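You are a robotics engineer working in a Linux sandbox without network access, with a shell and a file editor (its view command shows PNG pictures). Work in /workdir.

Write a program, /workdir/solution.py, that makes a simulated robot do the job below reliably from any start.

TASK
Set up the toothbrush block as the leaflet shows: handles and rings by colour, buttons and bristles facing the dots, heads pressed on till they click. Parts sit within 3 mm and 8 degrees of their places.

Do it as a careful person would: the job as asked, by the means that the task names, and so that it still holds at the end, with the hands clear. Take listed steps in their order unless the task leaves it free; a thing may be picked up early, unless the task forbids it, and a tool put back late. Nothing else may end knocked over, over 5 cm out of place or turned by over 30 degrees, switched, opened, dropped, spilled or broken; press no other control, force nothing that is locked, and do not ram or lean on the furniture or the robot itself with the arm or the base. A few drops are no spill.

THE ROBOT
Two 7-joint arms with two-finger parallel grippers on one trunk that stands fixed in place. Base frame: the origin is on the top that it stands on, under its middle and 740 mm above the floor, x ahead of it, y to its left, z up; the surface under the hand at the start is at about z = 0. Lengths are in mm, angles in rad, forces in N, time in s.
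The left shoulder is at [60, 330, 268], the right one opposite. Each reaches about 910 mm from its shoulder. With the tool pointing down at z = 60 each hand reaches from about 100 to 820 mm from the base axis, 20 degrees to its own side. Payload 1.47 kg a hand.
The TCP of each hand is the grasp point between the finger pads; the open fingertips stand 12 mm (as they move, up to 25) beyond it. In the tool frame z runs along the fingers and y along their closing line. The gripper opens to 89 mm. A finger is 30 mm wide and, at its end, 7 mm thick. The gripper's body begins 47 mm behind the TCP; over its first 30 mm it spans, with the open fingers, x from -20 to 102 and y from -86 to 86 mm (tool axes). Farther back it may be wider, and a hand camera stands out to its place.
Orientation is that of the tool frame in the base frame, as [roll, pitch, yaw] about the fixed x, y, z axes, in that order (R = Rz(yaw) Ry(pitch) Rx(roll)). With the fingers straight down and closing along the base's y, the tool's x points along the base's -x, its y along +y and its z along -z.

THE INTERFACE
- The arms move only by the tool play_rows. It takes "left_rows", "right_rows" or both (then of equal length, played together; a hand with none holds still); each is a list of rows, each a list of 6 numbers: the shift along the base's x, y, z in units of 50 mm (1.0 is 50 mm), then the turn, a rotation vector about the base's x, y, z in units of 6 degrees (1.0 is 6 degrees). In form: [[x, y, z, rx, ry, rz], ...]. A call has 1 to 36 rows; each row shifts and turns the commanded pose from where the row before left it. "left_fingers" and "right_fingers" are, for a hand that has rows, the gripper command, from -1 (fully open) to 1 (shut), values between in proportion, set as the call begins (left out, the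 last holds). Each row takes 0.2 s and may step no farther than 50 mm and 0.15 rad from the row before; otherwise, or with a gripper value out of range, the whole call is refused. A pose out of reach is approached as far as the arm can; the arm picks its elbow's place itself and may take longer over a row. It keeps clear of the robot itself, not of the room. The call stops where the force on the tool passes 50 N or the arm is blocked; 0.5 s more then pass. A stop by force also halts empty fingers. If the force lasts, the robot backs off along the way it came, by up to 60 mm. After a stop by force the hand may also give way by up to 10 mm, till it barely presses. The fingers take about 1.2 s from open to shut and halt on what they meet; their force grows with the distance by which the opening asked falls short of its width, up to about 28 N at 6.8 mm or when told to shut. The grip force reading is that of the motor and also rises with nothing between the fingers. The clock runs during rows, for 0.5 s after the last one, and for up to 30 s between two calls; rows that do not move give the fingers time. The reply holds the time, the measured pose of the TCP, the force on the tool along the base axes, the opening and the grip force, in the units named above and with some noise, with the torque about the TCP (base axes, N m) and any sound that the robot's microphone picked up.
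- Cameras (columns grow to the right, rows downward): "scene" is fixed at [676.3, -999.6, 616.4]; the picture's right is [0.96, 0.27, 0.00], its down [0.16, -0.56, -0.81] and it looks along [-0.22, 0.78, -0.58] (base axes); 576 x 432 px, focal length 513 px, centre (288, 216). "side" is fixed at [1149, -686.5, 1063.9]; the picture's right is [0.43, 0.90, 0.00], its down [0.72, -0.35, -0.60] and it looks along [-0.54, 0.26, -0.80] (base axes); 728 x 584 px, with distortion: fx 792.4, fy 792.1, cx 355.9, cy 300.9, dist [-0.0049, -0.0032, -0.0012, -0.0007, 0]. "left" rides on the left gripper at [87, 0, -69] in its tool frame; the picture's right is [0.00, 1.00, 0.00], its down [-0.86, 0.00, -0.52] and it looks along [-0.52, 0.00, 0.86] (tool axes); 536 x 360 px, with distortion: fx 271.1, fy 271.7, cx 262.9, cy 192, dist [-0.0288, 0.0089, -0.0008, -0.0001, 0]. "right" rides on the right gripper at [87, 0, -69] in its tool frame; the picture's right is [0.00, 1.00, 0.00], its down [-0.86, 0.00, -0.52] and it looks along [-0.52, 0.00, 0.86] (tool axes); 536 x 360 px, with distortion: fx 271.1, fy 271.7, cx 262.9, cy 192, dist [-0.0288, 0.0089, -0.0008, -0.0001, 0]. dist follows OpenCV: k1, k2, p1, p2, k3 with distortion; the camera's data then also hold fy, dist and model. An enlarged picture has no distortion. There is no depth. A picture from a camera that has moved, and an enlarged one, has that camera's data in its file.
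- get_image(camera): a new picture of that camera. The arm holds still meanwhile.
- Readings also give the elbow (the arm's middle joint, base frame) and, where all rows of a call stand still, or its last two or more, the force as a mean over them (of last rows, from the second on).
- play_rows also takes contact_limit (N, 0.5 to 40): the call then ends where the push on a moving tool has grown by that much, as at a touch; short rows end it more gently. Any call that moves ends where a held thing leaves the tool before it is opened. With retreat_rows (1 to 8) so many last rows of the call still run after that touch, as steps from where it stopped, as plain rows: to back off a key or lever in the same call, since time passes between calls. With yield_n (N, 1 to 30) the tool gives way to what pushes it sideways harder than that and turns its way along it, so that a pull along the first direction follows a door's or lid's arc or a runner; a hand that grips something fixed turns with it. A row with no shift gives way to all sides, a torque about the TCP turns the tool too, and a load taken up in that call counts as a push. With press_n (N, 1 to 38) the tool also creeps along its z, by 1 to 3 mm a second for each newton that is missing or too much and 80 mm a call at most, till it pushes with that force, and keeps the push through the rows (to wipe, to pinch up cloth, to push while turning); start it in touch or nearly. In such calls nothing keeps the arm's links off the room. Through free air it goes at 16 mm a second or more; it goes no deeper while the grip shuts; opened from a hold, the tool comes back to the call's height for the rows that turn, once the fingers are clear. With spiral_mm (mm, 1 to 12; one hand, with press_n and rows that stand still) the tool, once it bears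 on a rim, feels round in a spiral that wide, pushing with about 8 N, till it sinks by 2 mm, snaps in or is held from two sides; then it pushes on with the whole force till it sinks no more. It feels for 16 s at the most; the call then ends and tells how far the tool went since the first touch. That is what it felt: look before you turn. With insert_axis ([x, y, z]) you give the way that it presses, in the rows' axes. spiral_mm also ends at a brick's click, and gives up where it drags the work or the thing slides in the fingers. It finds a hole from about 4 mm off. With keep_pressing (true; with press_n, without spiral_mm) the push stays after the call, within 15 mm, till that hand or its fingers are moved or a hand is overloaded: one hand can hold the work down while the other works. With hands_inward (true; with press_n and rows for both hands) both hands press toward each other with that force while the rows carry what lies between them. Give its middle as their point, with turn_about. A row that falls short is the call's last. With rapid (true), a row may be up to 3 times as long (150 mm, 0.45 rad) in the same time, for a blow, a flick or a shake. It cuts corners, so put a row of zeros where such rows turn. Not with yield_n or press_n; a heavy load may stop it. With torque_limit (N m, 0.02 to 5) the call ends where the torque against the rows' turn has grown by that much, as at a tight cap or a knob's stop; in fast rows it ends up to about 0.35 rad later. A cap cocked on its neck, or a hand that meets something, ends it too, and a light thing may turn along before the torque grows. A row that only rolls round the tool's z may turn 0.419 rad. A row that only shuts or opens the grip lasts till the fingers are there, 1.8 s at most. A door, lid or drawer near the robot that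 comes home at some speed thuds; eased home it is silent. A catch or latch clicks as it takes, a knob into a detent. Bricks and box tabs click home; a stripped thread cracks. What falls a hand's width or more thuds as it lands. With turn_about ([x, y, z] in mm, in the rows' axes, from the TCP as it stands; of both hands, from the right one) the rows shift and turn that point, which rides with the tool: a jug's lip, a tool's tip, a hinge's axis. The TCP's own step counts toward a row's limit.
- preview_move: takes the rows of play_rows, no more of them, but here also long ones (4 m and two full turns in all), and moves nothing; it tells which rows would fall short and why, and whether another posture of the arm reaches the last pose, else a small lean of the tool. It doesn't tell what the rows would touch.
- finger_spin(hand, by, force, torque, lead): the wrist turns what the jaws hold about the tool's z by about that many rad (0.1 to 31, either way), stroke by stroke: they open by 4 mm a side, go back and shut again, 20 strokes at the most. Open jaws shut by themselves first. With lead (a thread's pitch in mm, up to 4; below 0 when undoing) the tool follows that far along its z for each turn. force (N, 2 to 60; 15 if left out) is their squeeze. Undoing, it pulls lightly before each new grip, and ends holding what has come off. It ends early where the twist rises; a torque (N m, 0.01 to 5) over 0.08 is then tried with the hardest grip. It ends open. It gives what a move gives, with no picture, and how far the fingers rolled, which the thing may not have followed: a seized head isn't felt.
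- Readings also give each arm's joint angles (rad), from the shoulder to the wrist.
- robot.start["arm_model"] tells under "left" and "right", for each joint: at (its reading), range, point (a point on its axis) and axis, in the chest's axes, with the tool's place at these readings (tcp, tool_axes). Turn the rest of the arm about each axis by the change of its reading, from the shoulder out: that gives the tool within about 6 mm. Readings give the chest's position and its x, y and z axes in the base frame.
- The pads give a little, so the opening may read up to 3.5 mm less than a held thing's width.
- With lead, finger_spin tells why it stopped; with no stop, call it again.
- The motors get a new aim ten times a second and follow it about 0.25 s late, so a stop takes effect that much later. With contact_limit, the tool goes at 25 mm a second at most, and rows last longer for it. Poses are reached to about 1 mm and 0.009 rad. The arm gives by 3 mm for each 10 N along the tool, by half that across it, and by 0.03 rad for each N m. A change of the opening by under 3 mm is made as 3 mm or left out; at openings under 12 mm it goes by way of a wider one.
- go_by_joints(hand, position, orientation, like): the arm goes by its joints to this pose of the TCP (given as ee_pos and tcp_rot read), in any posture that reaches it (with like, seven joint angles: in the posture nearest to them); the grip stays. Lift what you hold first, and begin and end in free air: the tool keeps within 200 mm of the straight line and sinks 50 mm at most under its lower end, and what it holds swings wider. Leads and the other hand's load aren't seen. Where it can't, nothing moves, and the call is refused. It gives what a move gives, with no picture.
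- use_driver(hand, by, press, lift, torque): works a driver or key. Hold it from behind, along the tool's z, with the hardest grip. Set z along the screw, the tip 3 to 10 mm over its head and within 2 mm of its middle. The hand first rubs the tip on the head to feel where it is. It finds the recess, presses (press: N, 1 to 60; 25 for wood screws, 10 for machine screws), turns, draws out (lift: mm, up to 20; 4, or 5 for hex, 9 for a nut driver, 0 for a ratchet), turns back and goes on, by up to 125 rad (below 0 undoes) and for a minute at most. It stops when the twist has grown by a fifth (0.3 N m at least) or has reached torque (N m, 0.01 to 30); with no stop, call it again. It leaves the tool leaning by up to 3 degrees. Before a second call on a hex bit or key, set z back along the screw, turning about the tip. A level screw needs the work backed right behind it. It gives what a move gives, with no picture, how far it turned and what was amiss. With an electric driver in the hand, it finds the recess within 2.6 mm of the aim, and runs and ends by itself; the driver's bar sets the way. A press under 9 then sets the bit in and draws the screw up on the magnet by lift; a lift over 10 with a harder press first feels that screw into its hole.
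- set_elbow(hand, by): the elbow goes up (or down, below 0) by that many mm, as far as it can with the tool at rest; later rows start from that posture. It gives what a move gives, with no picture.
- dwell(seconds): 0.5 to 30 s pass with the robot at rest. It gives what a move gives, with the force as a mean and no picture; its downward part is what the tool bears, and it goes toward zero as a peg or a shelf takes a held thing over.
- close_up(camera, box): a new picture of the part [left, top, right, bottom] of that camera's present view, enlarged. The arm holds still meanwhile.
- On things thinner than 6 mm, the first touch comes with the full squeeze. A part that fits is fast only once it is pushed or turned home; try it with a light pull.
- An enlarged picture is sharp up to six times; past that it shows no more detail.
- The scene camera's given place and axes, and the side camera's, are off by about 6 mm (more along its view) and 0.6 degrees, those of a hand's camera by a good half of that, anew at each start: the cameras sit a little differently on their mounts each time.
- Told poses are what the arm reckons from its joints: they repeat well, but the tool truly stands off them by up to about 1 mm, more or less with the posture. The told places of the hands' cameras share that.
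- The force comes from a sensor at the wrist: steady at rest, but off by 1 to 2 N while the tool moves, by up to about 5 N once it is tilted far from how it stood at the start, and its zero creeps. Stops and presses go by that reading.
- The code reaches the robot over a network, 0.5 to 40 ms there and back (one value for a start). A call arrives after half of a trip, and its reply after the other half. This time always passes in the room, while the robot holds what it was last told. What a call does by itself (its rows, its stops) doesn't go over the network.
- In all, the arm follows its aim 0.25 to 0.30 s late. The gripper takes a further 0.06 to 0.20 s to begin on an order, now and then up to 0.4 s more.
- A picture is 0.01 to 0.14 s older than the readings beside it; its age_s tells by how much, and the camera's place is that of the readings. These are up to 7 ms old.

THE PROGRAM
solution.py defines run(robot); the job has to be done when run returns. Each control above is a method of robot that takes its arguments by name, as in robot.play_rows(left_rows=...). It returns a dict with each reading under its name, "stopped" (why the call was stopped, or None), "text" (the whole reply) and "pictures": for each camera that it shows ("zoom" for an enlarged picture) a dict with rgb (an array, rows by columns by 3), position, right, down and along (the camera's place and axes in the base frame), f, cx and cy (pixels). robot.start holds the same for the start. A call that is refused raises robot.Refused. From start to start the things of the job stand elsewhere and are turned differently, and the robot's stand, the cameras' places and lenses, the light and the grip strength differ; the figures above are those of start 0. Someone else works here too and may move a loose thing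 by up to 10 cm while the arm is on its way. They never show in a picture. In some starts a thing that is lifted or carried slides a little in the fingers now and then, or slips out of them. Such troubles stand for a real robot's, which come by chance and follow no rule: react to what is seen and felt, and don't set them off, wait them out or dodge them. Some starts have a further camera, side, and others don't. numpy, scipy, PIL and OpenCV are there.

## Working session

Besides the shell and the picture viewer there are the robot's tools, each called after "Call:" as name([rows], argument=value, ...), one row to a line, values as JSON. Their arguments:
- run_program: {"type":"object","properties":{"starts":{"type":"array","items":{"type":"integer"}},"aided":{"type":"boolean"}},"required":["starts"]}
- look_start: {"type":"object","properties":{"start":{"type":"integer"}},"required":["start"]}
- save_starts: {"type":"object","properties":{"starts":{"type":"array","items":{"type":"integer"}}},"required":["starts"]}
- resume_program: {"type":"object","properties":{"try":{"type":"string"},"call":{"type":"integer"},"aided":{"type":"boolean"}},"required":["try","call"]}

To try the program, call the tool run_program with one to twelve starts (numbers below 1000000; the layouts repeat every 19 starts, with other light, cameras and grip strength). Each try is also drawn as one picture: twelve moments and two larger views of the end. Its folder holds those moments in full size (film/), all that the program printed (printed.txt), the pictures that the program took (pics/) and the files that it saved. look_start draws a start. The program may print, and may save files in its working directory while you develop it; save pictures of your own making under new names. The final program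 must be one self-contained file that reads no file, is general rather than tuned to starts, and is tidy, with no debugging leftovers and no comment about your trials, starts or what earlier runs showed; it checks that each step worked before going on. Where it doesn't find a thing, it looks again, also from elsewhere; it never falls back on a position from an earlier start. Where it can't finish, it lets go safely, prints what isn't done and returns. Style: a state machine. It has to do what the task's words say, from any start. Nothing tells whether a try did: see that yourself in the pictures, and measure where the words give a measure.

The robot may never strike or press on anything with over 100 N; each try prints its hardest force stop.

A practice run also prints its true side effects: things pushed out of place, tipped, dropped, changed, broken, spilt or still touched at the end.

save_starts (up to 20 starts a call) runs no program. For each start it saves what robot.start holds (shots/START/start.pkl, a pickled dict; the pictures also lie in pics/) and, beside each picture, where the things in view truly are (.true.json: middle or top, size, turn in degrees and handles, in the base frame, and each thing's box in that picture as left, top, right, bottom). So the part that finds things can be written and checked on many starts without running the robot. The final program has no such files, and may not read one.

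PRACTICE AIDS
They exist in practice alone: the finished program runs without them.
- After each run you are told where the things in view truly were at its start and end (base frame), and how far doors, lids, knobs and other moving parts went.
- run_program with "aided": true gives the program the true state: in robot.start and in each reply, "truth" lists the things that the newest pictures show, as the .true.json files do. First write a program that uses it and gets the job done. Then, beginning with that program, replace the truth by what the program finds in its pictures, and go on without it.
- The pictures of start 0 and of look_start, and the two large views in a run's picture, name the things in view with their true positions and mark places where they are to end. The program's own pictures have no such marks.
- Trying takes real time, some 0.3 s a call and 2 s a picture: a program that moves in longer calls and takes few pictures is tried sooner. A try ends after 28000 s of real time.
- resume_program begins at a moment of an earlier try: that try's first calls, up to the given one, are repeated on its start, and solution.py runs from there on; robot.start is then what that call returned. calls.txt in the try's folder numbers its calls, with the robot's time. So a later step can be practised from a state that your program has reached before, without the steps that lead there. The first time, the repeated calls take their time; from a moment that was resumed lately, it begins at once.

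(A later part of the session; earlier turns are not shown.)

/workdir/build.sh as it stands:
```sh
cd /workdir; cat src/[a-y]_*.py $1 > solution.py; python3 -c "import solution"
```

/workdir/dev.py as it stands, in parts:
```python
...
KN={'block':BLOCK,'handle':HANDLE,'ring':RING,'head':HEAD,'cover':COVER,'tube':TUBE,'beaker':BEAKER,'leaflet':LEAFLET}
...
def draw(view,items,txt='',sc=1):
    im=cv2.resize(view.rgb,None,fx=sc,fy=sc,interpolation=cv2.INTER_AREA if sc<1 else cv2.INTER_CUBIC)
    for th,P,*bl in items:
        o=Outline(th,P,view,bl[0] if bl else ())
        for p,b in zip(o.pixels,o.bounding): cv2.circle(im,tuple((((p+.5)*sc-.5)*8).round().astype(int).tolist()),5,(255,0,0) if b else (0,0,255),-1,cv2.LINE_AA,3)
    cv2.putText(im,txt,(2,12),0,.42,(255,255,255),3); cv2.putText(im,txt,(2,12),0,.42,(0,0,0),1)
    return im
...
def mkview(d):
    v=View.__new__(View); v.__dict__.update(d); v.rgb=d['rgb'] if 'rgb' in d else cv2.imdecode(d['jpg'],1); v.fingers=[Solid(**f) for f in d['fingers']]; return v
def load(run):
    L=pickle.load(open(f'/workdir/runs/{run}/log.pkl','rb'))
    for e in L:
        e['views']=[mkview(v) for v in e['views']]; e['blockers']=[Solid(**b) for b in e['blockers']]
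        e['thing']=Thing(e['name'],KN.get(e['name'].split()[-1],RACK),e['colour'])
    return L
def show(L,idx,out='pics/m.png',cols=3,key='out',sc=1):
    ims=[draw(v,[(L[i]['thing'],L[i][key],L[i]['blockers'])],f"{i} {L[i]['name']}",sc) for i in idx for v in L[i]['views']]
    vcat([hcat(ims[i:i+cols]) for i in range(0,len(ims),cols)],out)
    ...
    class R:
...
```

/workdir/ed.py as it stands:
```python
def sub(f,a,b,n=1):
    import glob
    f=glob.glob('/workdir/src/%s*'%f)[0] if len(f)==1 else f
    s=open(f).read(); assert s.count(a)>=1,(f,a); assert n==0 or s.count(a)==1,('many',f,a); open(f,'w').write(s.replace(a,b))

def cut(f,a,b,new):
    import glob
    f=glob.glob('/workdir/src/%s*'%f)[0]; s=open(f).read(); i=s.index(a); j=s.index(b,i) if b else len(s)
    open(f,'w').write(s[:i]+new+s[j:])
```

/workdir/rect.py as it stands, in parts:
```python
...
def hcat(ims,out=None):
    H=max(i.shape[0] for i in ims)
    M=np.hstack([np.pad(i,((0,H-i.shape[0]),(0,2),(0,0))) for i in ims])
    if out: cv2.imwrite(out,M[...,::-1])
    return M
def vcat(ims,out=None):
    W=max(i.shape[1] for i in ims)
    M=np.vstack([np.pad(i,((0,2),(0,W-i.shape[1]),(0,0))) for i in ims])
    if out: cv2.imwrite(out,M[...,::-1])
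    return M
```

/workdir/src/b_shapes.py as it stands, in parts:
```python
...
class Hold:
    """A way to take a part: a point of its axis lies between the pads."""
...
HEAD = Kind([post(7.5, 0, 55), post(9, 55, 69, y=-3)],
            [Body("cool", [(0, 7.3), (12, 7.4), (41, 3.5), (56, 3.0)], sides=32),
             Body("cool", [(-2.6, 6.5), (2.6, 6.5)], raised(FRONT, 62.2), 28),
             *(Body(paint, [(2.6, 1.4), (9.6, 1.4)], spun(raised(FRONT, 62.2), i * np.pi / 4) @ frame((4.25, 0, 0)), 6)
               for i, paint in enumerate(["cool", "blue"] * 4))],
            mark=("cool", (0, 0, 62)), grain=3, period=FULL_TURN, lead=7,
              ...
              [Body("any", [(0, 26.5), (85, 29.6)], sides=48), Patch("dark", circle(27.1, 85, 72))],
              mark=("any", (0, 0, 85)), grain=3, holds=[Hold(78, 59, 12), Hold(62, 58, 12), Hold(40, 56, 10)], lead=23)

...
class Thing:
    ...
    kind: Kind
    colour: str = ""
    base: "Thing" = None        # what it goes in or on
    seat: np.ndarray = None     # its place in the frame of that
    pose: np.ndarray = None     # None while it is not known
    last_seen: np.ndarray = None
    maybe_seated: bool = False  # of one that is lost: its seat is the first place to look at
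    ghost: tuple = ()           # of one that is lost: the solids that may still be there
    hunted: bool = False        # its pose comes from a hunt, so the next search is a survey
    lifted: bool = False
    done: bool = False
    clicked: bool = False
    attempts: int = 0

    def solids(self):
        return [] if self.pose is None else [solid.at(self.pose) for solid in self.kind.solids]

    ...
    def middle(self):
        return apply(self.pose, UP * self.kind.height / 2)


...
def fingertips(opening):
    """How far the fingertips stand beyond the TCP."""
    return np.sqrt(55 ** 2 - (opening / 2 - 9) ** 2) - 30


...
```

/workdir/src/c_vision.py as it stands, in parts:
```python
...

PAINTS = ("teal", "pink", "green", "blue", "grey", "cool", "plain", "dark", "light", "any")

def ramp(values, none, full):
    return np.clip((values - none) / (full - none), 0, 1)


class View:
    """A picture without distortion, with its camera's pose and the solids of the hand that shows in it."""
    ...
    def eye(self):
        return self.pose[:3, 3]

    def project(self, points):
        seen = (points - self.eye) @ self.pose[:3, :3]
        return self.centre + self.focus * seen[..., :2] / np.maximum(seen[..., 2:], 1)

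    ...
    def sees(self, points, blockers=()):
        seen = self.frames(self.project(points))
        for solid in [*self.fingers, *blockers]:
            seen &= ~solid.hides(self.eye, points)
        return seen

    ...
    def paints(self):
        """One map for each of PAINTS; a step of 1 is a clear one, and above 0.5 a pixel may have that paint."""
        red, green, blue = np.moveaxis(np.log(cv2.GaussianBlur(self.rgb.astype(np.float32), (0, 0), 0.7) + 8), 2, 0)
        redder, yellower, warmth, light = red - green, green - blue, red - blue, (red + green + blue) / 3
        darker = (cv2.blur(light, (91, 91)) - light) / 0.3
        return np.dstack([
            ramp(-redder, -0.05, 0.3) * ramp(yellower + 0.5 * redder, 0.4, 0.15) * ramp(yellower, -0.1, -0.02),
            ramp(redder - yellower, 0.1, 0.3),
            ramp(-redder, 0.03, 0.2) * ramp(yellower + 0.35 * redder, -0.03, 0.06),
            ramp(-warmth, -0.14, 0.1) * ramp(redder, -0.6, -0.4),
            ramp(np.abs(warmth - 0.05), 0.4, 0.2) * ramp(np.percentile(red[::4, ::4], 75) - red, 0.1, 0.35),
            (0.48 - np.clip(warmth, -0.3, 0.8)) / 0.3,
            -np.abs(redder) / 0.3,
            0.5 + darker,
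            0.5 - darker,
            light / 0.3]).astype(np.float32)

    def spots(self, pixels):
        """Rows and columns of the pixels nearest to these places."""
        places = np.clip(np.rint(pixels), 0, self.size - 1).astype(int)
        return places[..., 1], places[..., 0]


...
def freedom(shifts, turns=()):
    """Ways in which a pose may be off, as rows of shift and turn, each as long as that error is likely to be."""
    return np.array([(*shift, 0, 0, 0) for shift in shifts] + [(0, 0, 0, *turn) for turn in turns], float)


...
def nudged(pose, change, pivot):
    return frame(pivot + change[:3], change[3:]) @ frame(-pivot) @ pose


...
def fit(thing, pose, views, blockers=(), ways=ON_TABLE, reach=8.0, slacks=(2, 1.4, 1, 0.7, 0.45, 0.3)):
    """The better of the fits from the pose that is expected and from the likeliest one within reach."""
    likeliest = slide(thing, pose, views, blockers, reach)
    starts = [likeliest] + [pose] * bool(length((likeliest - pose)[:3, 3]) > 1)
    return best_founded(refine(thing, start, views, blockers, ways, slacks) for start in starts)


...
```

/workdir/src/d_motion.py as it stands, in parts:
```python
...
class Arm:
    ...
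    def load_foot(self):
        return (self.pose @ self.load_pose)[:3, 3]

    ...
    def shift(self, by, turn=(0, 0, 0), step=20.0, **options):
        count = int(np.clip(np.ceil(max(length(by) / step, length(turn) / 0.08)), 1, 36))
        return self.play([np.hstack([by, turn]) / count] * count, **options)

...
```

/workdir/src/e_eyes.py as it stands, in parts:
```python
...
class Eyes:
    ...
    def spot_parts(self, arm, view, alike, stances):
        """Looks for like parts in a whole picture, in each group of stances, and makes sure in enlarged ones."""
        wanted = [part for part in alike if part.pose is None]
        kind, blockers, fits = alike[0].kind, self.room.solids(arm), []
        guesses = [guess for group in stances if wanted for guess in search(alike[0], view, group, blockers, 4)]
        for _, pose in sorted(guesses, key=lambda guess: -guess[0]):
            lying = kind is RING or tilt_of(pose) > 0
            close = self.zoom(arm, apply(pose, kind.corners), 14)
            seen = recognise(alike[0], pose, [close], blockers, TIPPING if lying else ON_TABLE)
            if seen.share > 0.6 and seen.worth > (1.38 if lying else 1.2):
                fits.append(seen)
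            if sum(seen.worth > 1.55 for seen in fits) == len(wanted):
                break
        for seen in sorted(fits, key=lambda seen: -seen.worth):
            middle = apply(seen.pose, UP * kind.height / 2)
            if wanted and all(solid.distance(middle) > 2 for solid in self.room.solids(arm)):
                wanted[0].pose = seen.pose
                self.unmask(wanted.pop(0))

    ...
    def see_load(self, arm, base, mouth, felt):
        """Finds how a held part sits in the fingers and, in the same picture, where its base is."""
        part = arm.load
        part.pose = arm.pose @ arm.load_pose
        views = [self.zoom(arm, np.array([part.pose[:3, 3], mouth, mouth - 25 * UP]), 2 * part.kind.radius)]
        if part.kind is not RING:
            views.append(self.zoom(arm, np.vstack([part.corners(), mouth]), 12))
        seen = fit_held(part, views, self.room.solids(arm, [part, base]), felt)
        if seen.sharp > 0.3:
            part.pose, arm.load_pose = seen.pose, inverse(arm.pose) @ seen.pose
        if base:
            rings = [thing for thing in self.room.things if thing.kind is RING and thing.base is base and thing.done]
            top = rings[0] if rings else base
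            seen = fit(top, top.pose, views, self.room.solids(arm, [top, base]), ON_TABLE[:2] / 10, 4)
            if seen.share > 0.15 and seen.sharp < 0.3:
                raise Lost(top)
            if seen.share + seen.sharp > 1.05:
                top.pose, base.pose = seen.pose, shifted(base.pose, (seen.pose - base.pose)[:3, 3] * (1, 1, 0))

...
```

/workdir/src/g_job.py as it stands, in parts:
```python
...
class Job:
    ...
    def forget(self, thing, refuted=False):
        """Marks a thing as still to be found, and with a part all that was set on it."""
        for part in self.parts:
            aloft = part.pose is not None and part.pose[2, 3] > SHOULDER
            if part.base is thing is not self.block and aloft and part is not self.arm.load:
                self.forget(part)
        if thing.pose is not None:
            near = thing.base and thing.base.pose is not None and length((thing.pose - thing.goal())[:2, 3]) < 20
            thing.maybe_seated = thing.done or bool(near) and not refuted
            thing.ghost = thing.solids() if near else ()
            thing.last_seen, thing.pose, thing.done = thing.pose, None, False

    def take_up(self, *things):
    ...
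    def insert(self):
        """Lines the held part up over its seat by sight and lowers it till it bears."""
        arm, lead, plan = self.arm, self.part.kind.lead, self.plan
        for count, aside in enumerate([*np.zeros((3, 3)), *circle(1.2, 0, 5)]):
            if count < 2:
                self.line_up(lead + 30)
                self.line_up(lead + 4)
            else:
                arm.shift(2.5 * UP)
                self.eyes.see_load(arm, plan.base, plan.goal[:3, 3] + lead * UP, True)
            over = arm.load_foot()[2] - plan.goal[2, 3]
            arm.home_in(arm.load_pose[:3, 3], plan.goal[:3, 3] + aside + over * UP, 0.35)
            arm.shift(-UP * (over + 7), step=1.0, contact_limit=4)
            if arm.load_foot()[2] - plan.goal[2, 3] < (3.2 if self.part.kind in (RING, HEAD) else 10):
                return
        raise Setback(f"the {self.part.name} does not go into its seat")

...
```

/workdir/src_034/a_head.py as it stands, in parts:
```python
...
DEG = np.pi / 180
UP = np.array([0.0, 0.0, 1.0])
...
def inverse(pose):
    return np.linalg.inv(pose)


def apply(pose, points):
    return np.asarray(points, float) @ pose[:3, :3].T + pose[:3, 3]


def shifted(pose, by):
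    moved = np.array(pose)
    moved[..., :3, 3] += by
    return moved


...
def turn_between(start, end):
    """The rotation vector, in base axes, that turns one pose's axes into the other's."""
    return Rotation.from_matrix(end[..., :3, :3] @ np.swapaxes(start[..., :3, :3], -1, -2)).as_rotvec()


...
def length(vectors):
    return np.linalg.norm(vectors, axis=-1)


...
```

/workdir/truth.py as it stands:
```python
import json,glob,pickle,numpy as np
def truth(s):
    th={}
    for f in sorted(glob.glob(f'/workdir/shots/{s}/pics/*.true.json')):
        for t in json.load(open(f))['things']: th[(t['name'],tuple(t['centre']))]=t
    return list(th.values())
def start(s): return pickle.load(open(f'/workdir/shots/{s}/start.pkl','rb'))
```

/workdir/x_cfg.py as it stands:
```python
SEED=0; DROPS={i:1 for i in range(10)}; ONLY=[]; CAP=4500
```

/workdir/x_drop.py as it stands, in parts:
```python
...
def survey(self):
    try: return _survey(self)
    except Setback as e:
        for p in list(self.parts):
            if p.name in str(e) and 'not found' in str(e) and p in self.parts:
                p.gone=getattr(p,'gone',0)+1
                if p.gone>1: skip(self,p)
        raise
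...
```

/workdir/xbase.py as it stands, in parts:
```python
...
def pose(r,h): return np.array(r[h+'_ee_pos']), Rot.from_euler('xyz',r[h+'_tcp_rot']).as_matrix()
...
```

View /workdir/pics/m.png

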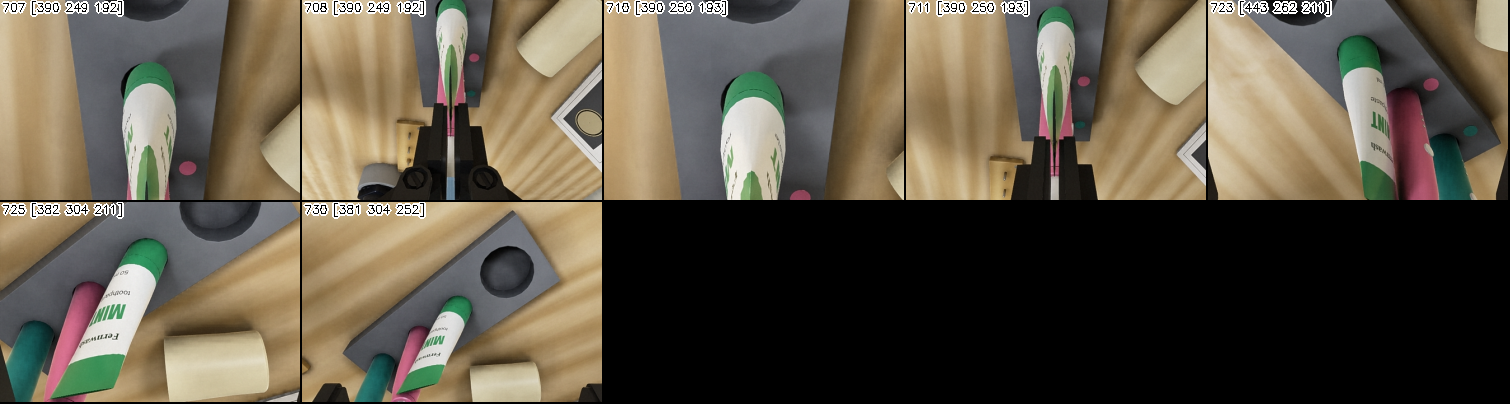

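```bash
cd /workdir && cat t46.py; cat > t56.py <<'E'
from dev import *
L=load('041_start123'); e=L[218]; th=e['thing']; th.pose=e['pose']; views=e['views']; B=e['blockers']
(ahead, across, _), axis = views[0].tool[:3, :3].T, th.pose[:3, 2]
ways = freedom([3*axis, across], [0.01 * across, 0.003 * ahead, 0.004 * axis])
pinched = np.append(across, 0) @ th.pose * (1, 1, 1, 0); ims=[]
for give in (.12,0):
  sq = np.eye(4) - give * np.outer(pinched, pinched)
  for slip in range(-28,5,4):
    f=fit(th,shifted(th.pose,slip*axis)@sq,views,B,ways,0)
    print(give,slip,(f.pose-th.pose)[:3,3].round(1),'p%.2f s%.2f'%(f.painted,f.sharp))
    if slip==-12: ims+=[draw(v,[(th,f.pose,B)],str(give)) for v in views]
vcat([hcat(ims[:2]),hcat(ims[2:])],'pics/m.png')
E
python3 t56.py
```

```text
from dev import *
import multiprocessing as mp, collections
def one(r):
    o=[]
    for i,e in enumerate(load(r)):
        if e['by']=='see_held' and e['truth'] and e['reach']==9:
            th=e['thing']; th.pose=e['pose']; t=time.time(); f=fit_held(th,e['views'],e['blockers'],False)
            er=lambda P:apply(P,(0,-1.*(th.kind is HEAD),th.kind.height/2))-e['truth']['centre']
            o.append((e['name'].split()[-1],r,i,er(e['pose']),er(e['out']),er(f.pose),f.sharp,time.time()-t))
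    return o
if __name__=='__main__':
    runs=[os.path.basename(os.path.dirname(f)) for f in sorted(glob.glob('runs/03*/log.pkl'))]
    with mp.Pool(2) as p: R=sum(p.map(one,runs,1),[])
    for k in KN:
        r=[x for x in R if x[0]==k]
        if not r: continue
        print(k,len(r),*[(np.median([length(x[j][:2]) for x in r]).round(1),np.percentile([length(x[j]) for x in r],90).round(1)) for j in (3,4,5)],'%.1fs'%np.mean([x[7] for x in r]))
        for x in r:
            if length(x[5])>3.5 or length(x[4])>3.5: print('   ',x[1],x[2],*[a.round(1) for a in x[3:6]],'%.2f'%x[6])
0.12 -28 [  0.2   0.3 -27.9] p0.35 s0.48
0.12 -24 [ -0.1   0.1 -24.9] p0.31 s0.43
0.12 -20 [ -0.3   0.2 -19.8] p0.22 s0.37
0.12 -16 [ -0.3  -0.1 -18. ] p0.20 s0.34
0.12 -12 [  0.2  -0.1 -13.1] p0.19 s0.34
0.12 -8 [ 0.1 -0.3 -9. ] p0.13 s0.35
0.12 -4 [ 0.4  0.1 -4.7] p0.11 s0.28
0.12 0 [ 0.3  0.2 -0.8] p0.16 s0.24
0.12 4 [-0.2  0.1  5. ] p0.23 s0.23
0 -28 [  0.2  -0.1 -31.4] p0.39 s0.58
0 -24 [  0.1  -0.1 -27.6] p0.35 s0.45
0 -20 [  0.2  -0.1 -23.8] p0.31 s0.43
0 -16 [  0.   -0.2 -15.7] p0.19 s0.38
0 -12 [  0.2  -0.1 -13.3] p0.19 s0.37
0 -8 [ 0.  -0.2 -7.8] p0.12 s0.40
0 -4 [ 0.1 -0.1 -5.1] p0.11 s0.35
0 0 [ 0.2 -0.  -2.2] p0.13 s0.28
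0 4 [-0.1 -0.1  5.4] p0.19 s0.21
```

View /workdir/pics/m.png

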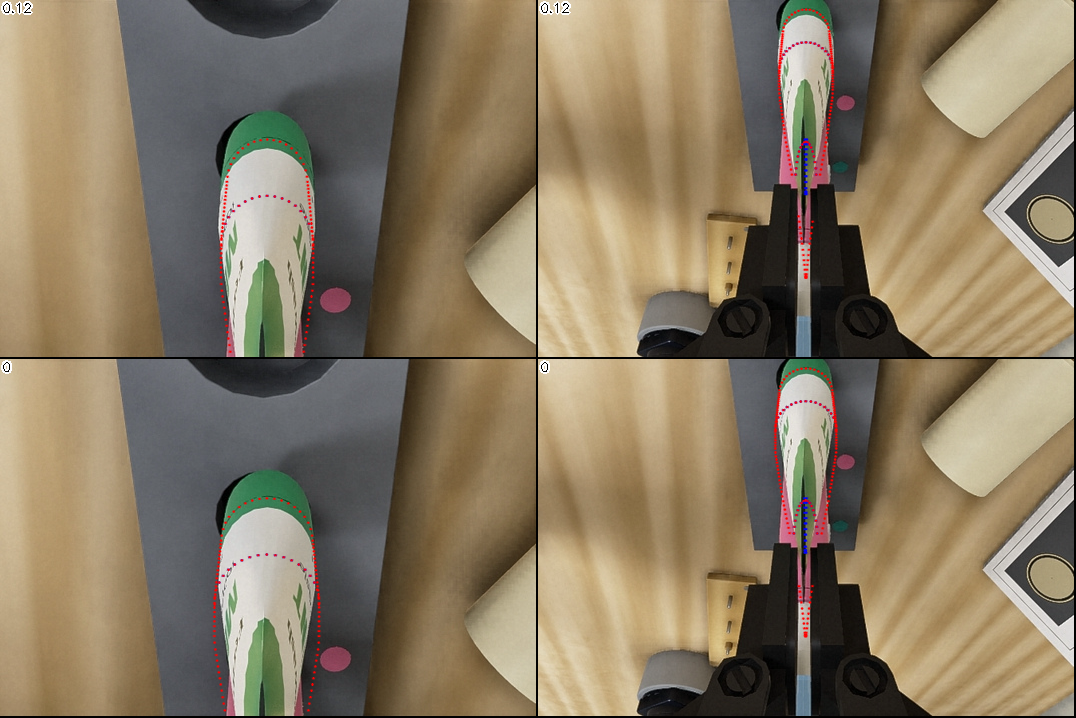

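```bash
cd /workdir && cat > t56.py <<'E'
from dev import *
L=load('041_start123'); e=L[218]; th=e['thing']; th.pose=e['pose']; views=e['views']; B=e['blockers']
T=views[0].tool; (ahead, across, _), axis = T[:3, :3].T, th.pose[:3, 2]
ways = freedom([3*axis, across,3*np.cross(across,axis)], [0.05 * across, 0.003 * ahead, 0.004 * axis])
pinched = np.append(across, 0) @ th.pose * (1, 1, 1, 0); ims=[]; R=[]
pad=apply(th.pose,UP*119)
for give in (.12,0):
  sq = np.eye(4) - give * np.outer(pinched, pinched)
  for slip in range(-20,5,4):
   for piv in range(-24,25,4):
    P=nudged(shifted(th.pose,slip*axis),np.r_[0,0,0,across*piv*DEG],pad)
    f=fit(th,P@sq,views,B,ways,0); f.pose0=f.pose@inverse(sq)
    R.append((f.worth,give,slip,piv,f))
for w,give,slip,piv,f in sorted(R,key=lambda r:-r[0])[:8]:
    print(give,slip,piv,((apply(f.pose0,UP*119)-pad)@np.c_[np.cross(across,axis),across,axis]).round(1),(turn_between(th.pose,f.pose0)@T[:3,:3]/DEG).round(1),'p%.2f s%.2f'%(f.painted,f.sharp))
    if not ims: ims+=[draw(v,[(th,f.pose,B)],str(give)) for v in views]
vcat([hcat(ims[:2])],'pics/m.png')
E
python3 t56.py; sed -n 699,712p runs/041_start123/calls.txt | tr '\n' ';'; grep -h -B6 -A1 "see_held tube" runs/03[367]*/printed.txt | grep -E "see_held|grasp" | cut -c1-100 | sed 's/.*see_held//; s/.*F .*\] w/w/; s/@.*//; s/err.*//' | tr '\n' ';'
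```

```text
0.12 -16 16 [ -3.4  -0.  -16.1] [ 0.  15.2  0. ] p0.43 s0.60
0.12 -16 12 [ -2.9   0.  -17. ] [ 0.  12.7  0. ] p0.45 s0.57
0.12 -20 8 [ -2.6   0.  -19.2] [0. 8. 0.] p0.38 s0.64
0.12 -20 4 [ -1.7   0.  -20.3] [-0.   5.7  0. ] p0.31 s0.68
0.12 -20 12 [ -3.4   0.  -18.5] [ 0. 13.  0.] p0.46 s0.53
0.12 -16 4 [ -2.    0.1 -18.1] [-0.   6.2  0. ] p0.29 s0.67
0.12 -16 8 [ -2.1   0.1 -17.2] [-0.   7.3  0. ] p0.28 s0.66
0.12 -12 4 [ -2.2   0.2 -16.3] [-0.   6.7 -0. ] p0.28 s0.65
699 1241.1 s play_rows;700 1243.3 s play_rows;701 1244.6 s play_rows;702 1246.4 s play_rows;703 1248.7 s play_rows;704 1251.1 s go_by_joints;705 1253.5 s go_by_joints;706 1258.8 s play_rows;707 1259.2 s close_up;708 1259.5 s close_up;709 1261.7 s play_rows;710 1262.0 s close_up;711 1262.3 s close_up;712 1264.5 s play_rows;w 31.6  ; tube 2 p0.66 s0.49 sh0.41 d -0.0 -0.2 -0.8 ; tube 2 p0.66 s0.59 sh0.41 d -0.5 0.2 0.2 ; tube 2 p0.65 s0.64 sh0.41 d -0.4 -0.5 -0.0 ; tube 2 p0.65 s0.61 sh0.41 d -0.3 -0.4 0.0 ; tube 2 p0.51 s0.62 sh0.94 d 0.4 0.0 0.0 ; tube 2 p0.47 s0.72 sh0.94 d 0.2 0.2 -0.3 ; tube 2 p0.50 s0.75 sh0.95 d -0.1 -0.2 0.4 ; tube 2 p0.47 s0.74 sh0.95 d -0.1 -0.1 -0.2 ; tube 2 p0.47 s0.74 sh0.95 d -0.0 0.1 1.7 ; tube 2 p0.44 s0.71 sh0.95 d -0.1 -0.0 -1.1 ;w 31.9  ; tube 2 p0.78 s0.87 sh1.00 d 0.3 0.7 -0.1 ;w 32.5  ; tube 2 p0.50 s0.71 sh0.57 d 0.3 -0.4 -0.4 ; tube 2 p0.50 s0.78 sh0.56 d -0.0 -0.0 -0.3 ;w 32.3  ; tube 2 p0.79 s0.58 sh0.94 d -0.3 -0.4 0.1 ;w 32.3  ; tube 2 p0.75 s0.71 sh1.00 d -0.3 -0.1 0.3 ;w 32.3  ; tube 2 p0.74 s0.61 sh1.00 d -0.2 -0.7 0.1 ;w 32.3  ; tube 2 p0.75 s0.65 sh1.00 d -0.6 -0.0 0.4 ;w 32.3  ; tube 2 p0.74 s0.59 sh1.00 d -0.2 -0.1 0.1 ;w 32.3  ; tube 2 p0.75 s0.80 sh1.00 d -0.0 -0.2 0.0 ;w 32.3  ; tube 2 p0.53 s0.68 sh0.59 d -0.4 0.1 -0.6 ; tube 2 p0.54 s0.71 sh0.59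 d 0.1 -0.2 0.3 ;
```

View /workdir/pics/m.png

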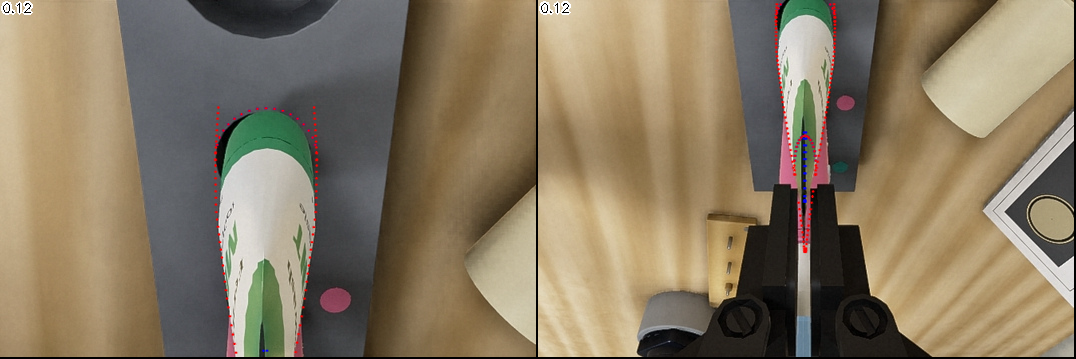

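```bash
cd /workdir && sed -i 's/for slip in range(-20,5,4)/for slip in range(-40,-5,3)/; s/for piv in range(-24,25,4)/for piv in np.arange(-3,7,1.)/; s/0.05 \* across/0.02 * across/' t56.py && python3 t56.py
```

```text
0.12 -22 0.0 [ -5.2  -0.  -21.4] [-0.1  1.4 -0. ] p0.34 s0.73
0.12 -22 1.0 [ -4.    0.  -21.3] [-0.1  2.7  0. ] p0.32 s0.74
0.12 -19 2.0 [ -4.8   0.  -19.8] [-0.1  2.8  0. ] p0.32 s0.74
0.12 -25 0.0 [ -4.6  -0.  -22.6] [-0.1  1.3  0. ] p0.34 s0.72
0.12 -22 3.0 [ -3.8   0.  -21.2] [-0.1  3.3  0. ] p0.32 s0.72
0.12 -19 1.0 [ -4.9   0.  -19.8] [-0.1  2.5  0. ] p0.32 s0.73
0.12 -22 2.0 [ -3.9   0.  -21.3] [-0.1  3.   0. ] p0.32 s0.72
0 -40 5.0 [ -4.5  -0.2 -40.8] [0.  4.7 0. ] p0.51 s0.53
```

View /workdir/pics/m.png

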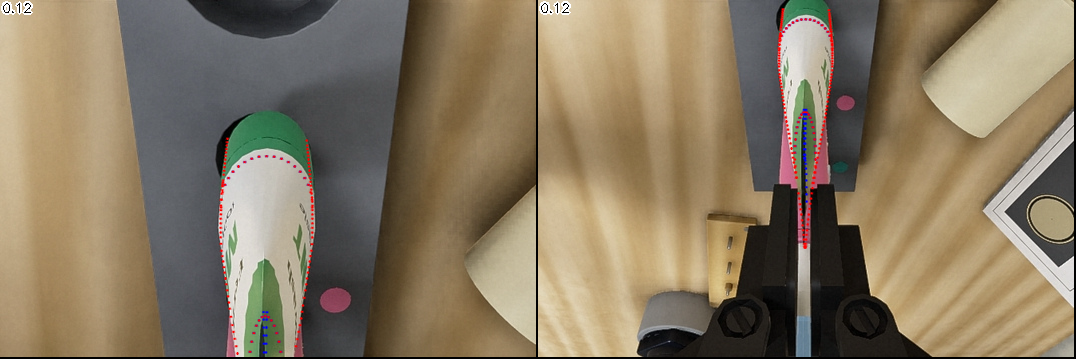

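```bash
cd /workdir && cat > t57.py <<'E'
from dev import *
e=load('041_start123')[218]; T=e['views'][0].tool; print('axis in tool',(e['pose'][:3,2]@T[:3,:3]).round(2))
for r in sorted(glob.glob('runs/0*/log.pkl')):
    r=r.split('/')[1]; last=None
    try: L=pickle.load(open(f'runs/{r}/log.pkl','rb'))
    except Exception: continue
    for i,e in enumerate(L):
        if e['by'] in('see_held','see_load') and e['truth'] and e['name'].split()[-1] in KN and L[i-1]['by']=='touch_up' and L[i-1]['name']==e['name']:
            k=KN[e['name'].split()[-1]]; T=e['views'][0].get('tool')
            if T is None: continue
            d=e['truth']['centre']-apply(e['pose'],(0,-1.*(k is HEAD),k.height/2))
            if 3<length(d)<45: print(r,e['name'],'tool',(d@T[:3,:3]).round(1),'base',d.round(1),'axis',(e['pose'][:3,2]@T[:3,:3]).round(2),e['truth']['tilt'])
for name,P,vs,pr in pickle.load(open('o41.pkl','rb'))[::5]: print(name,pr,vs[0]['tool'][2,:3].round(2))
E
python3 t57.py
```

```text
axis in tool [-0.21 -0.   -0.98]Traceback (most recent call last):
  File "/workdir/t57.py", line 8, in <module>
    if e['by'] in('see_held','see_load') and e['truth'] and e['name'].split()[-1] in KN and L[i-1]['by']=='touch_up' and L[i-1]['name']==e['name']:
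       ~^^^^^^
TypeError: tuple indices must be integers or slices, not str
```

```bash
cd /workdir && sed -i "s/        if e\['by'\] in/        if isinstance(e,dict) and e.get('by') in/; s/and e\['truth'\] and/and e.get('truth') and/" t57.py && python3 t57.py 2>&1 | cut -c1-150 | tail -32
```

```text
axis in tool [-0.21 -0.   -0.98]
032_start50 teal brush's cover tool [-3.7  1.2  4.2] base [ 0.9 -1.4 -5.4] axis [ 0.81  0.   -0.58] 179
033_start51 teal handle tool [-1.9  0.3 -3.2] base [ 0.9 -0.5  3.6] axis [-0.97 -0.    0.25] 115
teal handle (101, 102) [ 0.  0. -1.]
pink handle (129, 130) [ 0.21 -0.   -0.98]
tube (662, 663) [-0.21 -0.   -0.98]
```

```bash
cd /workdir && cat t42.py | head -20; cat > t58.py <<'E'
from dev import *
C=[(n,P,[mkview(v) for v in vs],pr) for n,P,vs,pr in pickle.load(open('o41.pkl','rb'))]
L=load('041_start123'); C.append(('tube',L[218]['pose'],L[218]['views'],708))
for name,P,vs,pr in [C[i] for i in (5,6,10,11,15)]:
    th=Thing(name,KN[name.split()[-1]],name.split()[0],pose=P)
    T=vs[0].tool; (ahead, across, out), axis = T[:3, :3].T, P[:3, 2]
    pinched = np.append(across, 0) @ P * (1, 1, 1, 0); sq = np.eye(4) - th.kind.give * np.outer(pinched, pinched); o=[]
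    for w in (-axis,out):
        ways = freedom([3*w, across], [0.01 * across, 0.003 * ahead, 0.004 * axis])
        f=max((fit(th,shifted(P,s*w)@sq,vs,[],ways,0) for s in range(-4,31,2)),key=lambda f:f.sharp)
        o.append('%.1f p%.2f s%.2f'%((f.pose-P)[:3,3]@w,f.painted,f.sharp))
    print(name,pr,o)
E
python3 t58.py
```

```text
from dev import *
ims=[]
for name,pose,vs,pr in pickle.load(open('o41.pkl','rb')):
    if pr[0] not in (662,779,673): continue
    vs=[mkview(v) for v in vs]; part=Thing(name,TUBE,pose=pose); f=fit_held(part,vs,(),False)
    B=Thing('block',BLOCK,pose=upright(412,294,0,125*DEG))
    ims+=[draw(v,[(part,f.pose),(B,B.pose)],'',.97) for v in vs]
vcat([hcat(ims[::2]),hcat(ims[1::2])],'pics/m.png')
pink handle (129, 130) ['-0.9 p0.87 s0.94', '-0.7 p0.87 s0.94']
pink handle (132, 133) ['-1.5 p0.87 s0.91', '-0.8 p0.87 s0.91']
tube (662, 663) ['6.9 p0.48 s0.69', '8.6 p0.48 s0.71']
tube (665, 666) ['4.9 p0.48 s0.56', '9.5 p0.47 s0.69']
tube 708 ['24.8 p0.35 s0.46', '28.3 p0.24 s0.54']
```

```bash
cd /workdir && sed -i 's/for i in (5,6,10,11,15)/for i in (0,2,3,7,8,12,13,15,16)/; s/^for name,P,vs,pr in/C.append(("tube",L[220]["views"][0].tool@inverse(L[218]["views"][0].tool)@L[218]["pose"],L[220]["views"],711)); ims=[]\nfor name,P,vs,pr in/' t58.py && cat >> t58.py <<'E'
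    if pr in (708,711):
        print(' '.join('%d:%.2f'%(s,fit(th,shifted(P,s*w)@sq,vs,[],ways,0).sharp) for s in range(10,35,2)))
        ims+=[draw(v,[(th,f.pose)]) for v in vs]
vcat([hcat(ims[:2]),hcat(ims[2:])],'pics/m.png')
E
python3 t58.py
```

```text
teal handle (101, 102) ['23.2 p0.83 s0.91', '23.1 p0.83 s0.90']
teal handle (113, 114) ['24.0 p0.76 s0.78', '24.0 p0.76 s0.78']
teal handle (142, 143) ['-3.5 p0.73 s0.64', '-3.3 p0.72 s0.63']
pink handle (141, 142) ['20.1 p0.83 s0.77', '15.2 p0.82 s0.79']
pink handle (164, 165) ['24.7 p0.85 s0.69', '16.8 p0.88 s0.72']
tube (673, 674) ['8.2 p0.47 s0.67', '10.9 p0.47 s0.68']
tube (708, 709) ['8.7 p0.47 s0.61', '10.4 p0.47 s0.61']
tube 708 ['24.8 p0.35 s0.46', '28.3 p0.24 s0.54']
10:0.34 12:0.35 14:0.36 16:0.36 18:0.37 20:0.39 22:0.48 24:0.52 26:0.54 28:0.54 30:0.54 32:0.53 34:0.55
tube 711 ['25.1 p0.39 s0.50', '27.5 p0.23 s0.51']
10:0.31 12:0.32 14:0.32 16:0.33 18:0.31 20:0.32 22:0.42 24:0.50 26:0.51 28:0.51 30:0.50 32:0.50 34:0.46
```

View /workdir/pics/m.png

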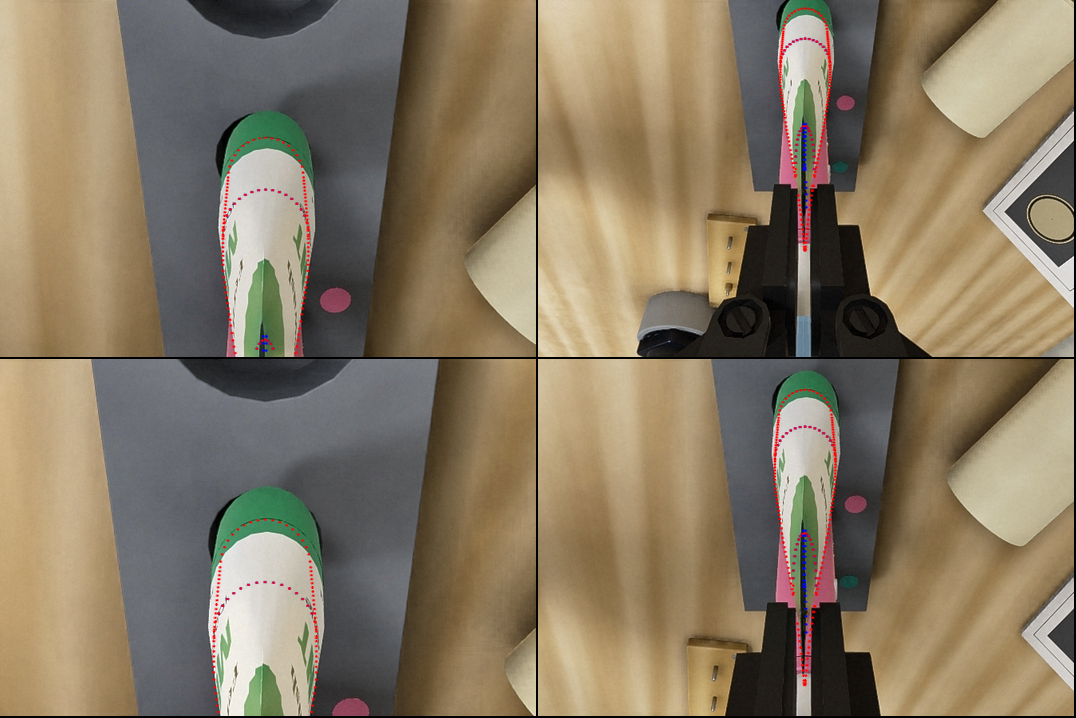

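```bash
cd /workdir && awk '/^OOPS/,/^MEASURE/' runs/041_start123/printed.txt | grep -E "beaker" | cut -c1-120 | sed 's/ d .*@/ @/' | head -20; cat > t59.py <<'E'
from dev import *
L=load('041_start123')
idx=[i for i,e in enumerate(L[:130]) if e['by']=='spot_parts' and e['name']=='beaker' and length(apply(e['out'],UP*42)-(420,283,39))<15]
show(L,idx[:2],cols=2)
E
python3 t59.py
```

```text
OOPS: the beaker is not where it was expected
RECOVER beaker #207 359s
SURVEY beaker #209 360s
  [88] #213 spot_parts beaker 1 p0.81 s0.43 sh1.00 @470.2 153.8 29.5 y112.2 t87.8
  [89] #214 spot_parts beaker 1 p0.61 s0.25 sh1.00 @408.2 267.7 29.5 y49.6 t89.4
  [90] #215 spot_parts beaker 1 p0.60 s0.17 sh1.00 @476.3 142.6 29.5 y139.7 t91.8
  [91] #216 spot_parts beaker 1 p0.62 s0.23 sh1.00 @474.6 223.2 29.5 y132.4 t90.4
  [92] #217 spot_parts beaker 1 p0.41 s0.11 sh1.00 @427.8 105.3 42.5 y90.0 t180.0
  [93] #218 spot_parts beaker 1 p0.67 s0.30 sh0.66 @403.3 247.6 42.5 y-0.3 t180.0
  [94] #219 spot_parts beaker 1 p0.30 s0.07 sh0.72 @610.9 261.6 42.5 y179.8 t180.0
  [95] #220 spot_parts beaker 1 p0.35 s0.08 sh1.00 @497.1 231.7 42.5 y-90.0 t180.0
  [96] #221 spot_parts beaker 1 p0.85 s0.60 sh0.69 @420.5 283.8 39.5 y53.1 t92.1
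  [97] #222 spot_parts beaker 1 p0.75 s0.43 sh1.00 @462.5 147.1 39.5 y111.3 t89.0
  [98] #223 spot_parts beaker 1 p0.63 s0.23 sh1.00 @469.0 216.4 39.5 y131.7 t90.2
  [99] #224 spot_parts beaker 1 p0.61 s0.21 sh1.00 @466.7 135.6 39.5 y139.9 t91.8
  [100] #225 spot_parts beaker 1 p0.73 s0.26 sh0.73 @395.3 237.0 52.5 y0.3 t180.0
  [101] #226 spot_parts beaker 1 p0.43 s0.11 sh1.00 @414.0 95.4 52.5 y-90.0 t180.0
  [102] #227 spot_parts beaker 1 p0.47 s0.20 sh1.00 @601.9 249.2 52.5 y-90.0 t180.0
  [103] #228 spot_parts beaker 1 p0.50 s0.09 sh0.92 @455.1 222.7 52.5 y90.0 t180.0
MEASURE beaker #229 465s
```

View /workdir/pics/m.png

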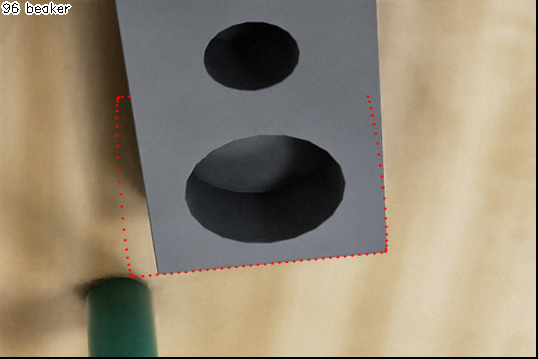

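```bash
cd /workdir && cat > t60.py <<'E'
from dev import *
o=[]
for r in sorted(glob.glob('runs/0[34]*/log.pkl')):
    r=r.split('/')[1]
    try: L=load(r)
    except Exception: continue
    g=[e['views'][-1].paints[(*e['views'][-1].spots(e['views'][-1].project(apply(e['out'],[UP*60,UP*85]))),4)] for e in L if e['name']=='beaker' and e['by'] in('measure','confirm','touch_up') and e['views'][-1].sees(apply(e['out'],UP*60),e['blockers'])]
    if g: o.append('%s:%d:%s'%(r[9:],len(g),np.max(g,0).round(1)))
print(*o)
o=[]
for n in range(38):
    try: S=start(n); t=[t for t in truth(n) if 'beaker' in t['name']][0]
    except Exception: continue
    for c in ('left','right'):
        v=View(S['pictures'][c],opening=89); p=np.array([*t['centre'][:2],60.])
        if v.sees(p): o.append('%.1f'%v.paints[(*v.spots(v.project(p)),4)])
print(*o)
E
python3 t60.py
```

```text
25:8:[0.  0.1] 41:10:[0.  0.3] 43:7:[0. 0.] 44:8:[0. 0.] 46:14:[0.  0.4] 47:9:[0.  0.6] 49:7:[0. 0.] 50:11:[0. 0.] 51:17:[0. 0.] 52:18:[0.4 0.3] 112:3:[0. 0.] 118:1:[0. 0.] 119:8:[0.1 0.1] 120:13:[0. 0.] 121:6:[0. 0.] 122:15:[0. 0.] 123:8:[0.  0.5] 124:6:[0.  0.3] 125:7:[0.  0.3] 123:20:[1.  0.7]
0.0 0.0 0.0 0.0 0.0 0.0 0.0 0.0 0.0 0.0 0.0 0.0 0.0 0.0 0.0 0.0 0.0 0.0 0.0 0.2 0.0 0.0 0.0 0.0 0.0 0.0 0.0 0.0 0.0 0.0 0.0 0.0 0.0
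```

```bash
cd /workdir && grep -h " insert {" runs/0[34]*/printed.txt | grep -c TOUCH; grep -E " (insert|set_down) \{" runs/0[34]*/printed.txt | grep -v TOUCH | cut -c1-190; cat > e.py <<'E'
from ed import *
sub('c','''PAINTS = ("teal", "pink", "green", "blue", "grey", "cool",''','''PAINTS = ("teal", "pink", "green", "blue", "grey", "warm", "cool",''')
sub('c','''        return np.dstack([
''','''        grey = ramp(np.abs(warmth - 0.05), 0.4, 0.2) * ramp(np.percentile(red[::4, ::4], 75) - red, 0.1, 0.35)
        return np.dstack([
''')
sub('c','''            ramp(np.abs(warmth - 0.05), 0.4, 0.2) * ramp(np.percentile(red[::4, ::4], 75) - red, 0.1, 0.35),
''','''            grey,
            1 - grey,
''')
sub('b','''mark=("any", (0, 0, 85)), grain=3, holds=[Hold(78, 59, 12), Hold(62, 58, 12), Hold(40, 56, 10)], lead=23)''','''mark=("warm", (0, 0, 60)), grain=3, lead=23,
              holds=[Hold(78, 59, 12), Hold(62, 58, 12), Hold(40, 56, 10)])''')
sub('b','''    hunted: bool = False ''','''    refuted: tuple = ()         # the places where a closer look did not bear it out
    hunted: bool = False ''')
sub('g','''            thing.ghost = thing.solids() if near else ()
''','''            thing.ghost = thing.solids() if near else ()
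            thing.refuted += (thing.middle(),) * refuted
''')
sub('e','''            if seen.share > 0.6 and seen.worth > (1.38 if lying else 1.2):
''','''            middle = apply(seen.pose, UP * kind.height / 2)
            doubt = 0.08 * sum(length(middle - place) < 25 for part in alike for place in part.refuted)
            if seen.share > 0.6 and seen.worth - doubt > (1.38 if lying else 1.2):
''')
sub('e','''        if seen.sharp > 0.3:
            part.pose, arm''','''        tips = apply(inverse(seen.pose) @ arm.pose, UP * fingertips(arm.opening))
        if seen.sharp > 0.3 and tips[2] < part.kind.height + 5:
            part.pose, arm''')
sub('g','''            arm.shift(-UP * (over + 7), step=1.0, contact_limit=4)
            if arm.load_foot()[2]''','''            bears = arm.shift(-UP * (over + 9), step=1.0, contact_limit=4)
            if bears and arm.load_foot()[2]''')
E
python3 e.py; sh build.sh x_dev.py; cp -r src src_042
```

```text
225
runs/041_start123/printed.txt:    #717 insert {'contact_limit': 4} [388.9, 249.2, 181.2] F [-1.1, -0.2, -1.5] w 4.7  
```

```bash
cd /workdir && sed -i 's/if p.gone>1: skip/if p.gone>0: skip/' x_drop.py && sh build.sh "x_dev.py x_cfg.py x_drop.py"
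```

```text
(no output)
```

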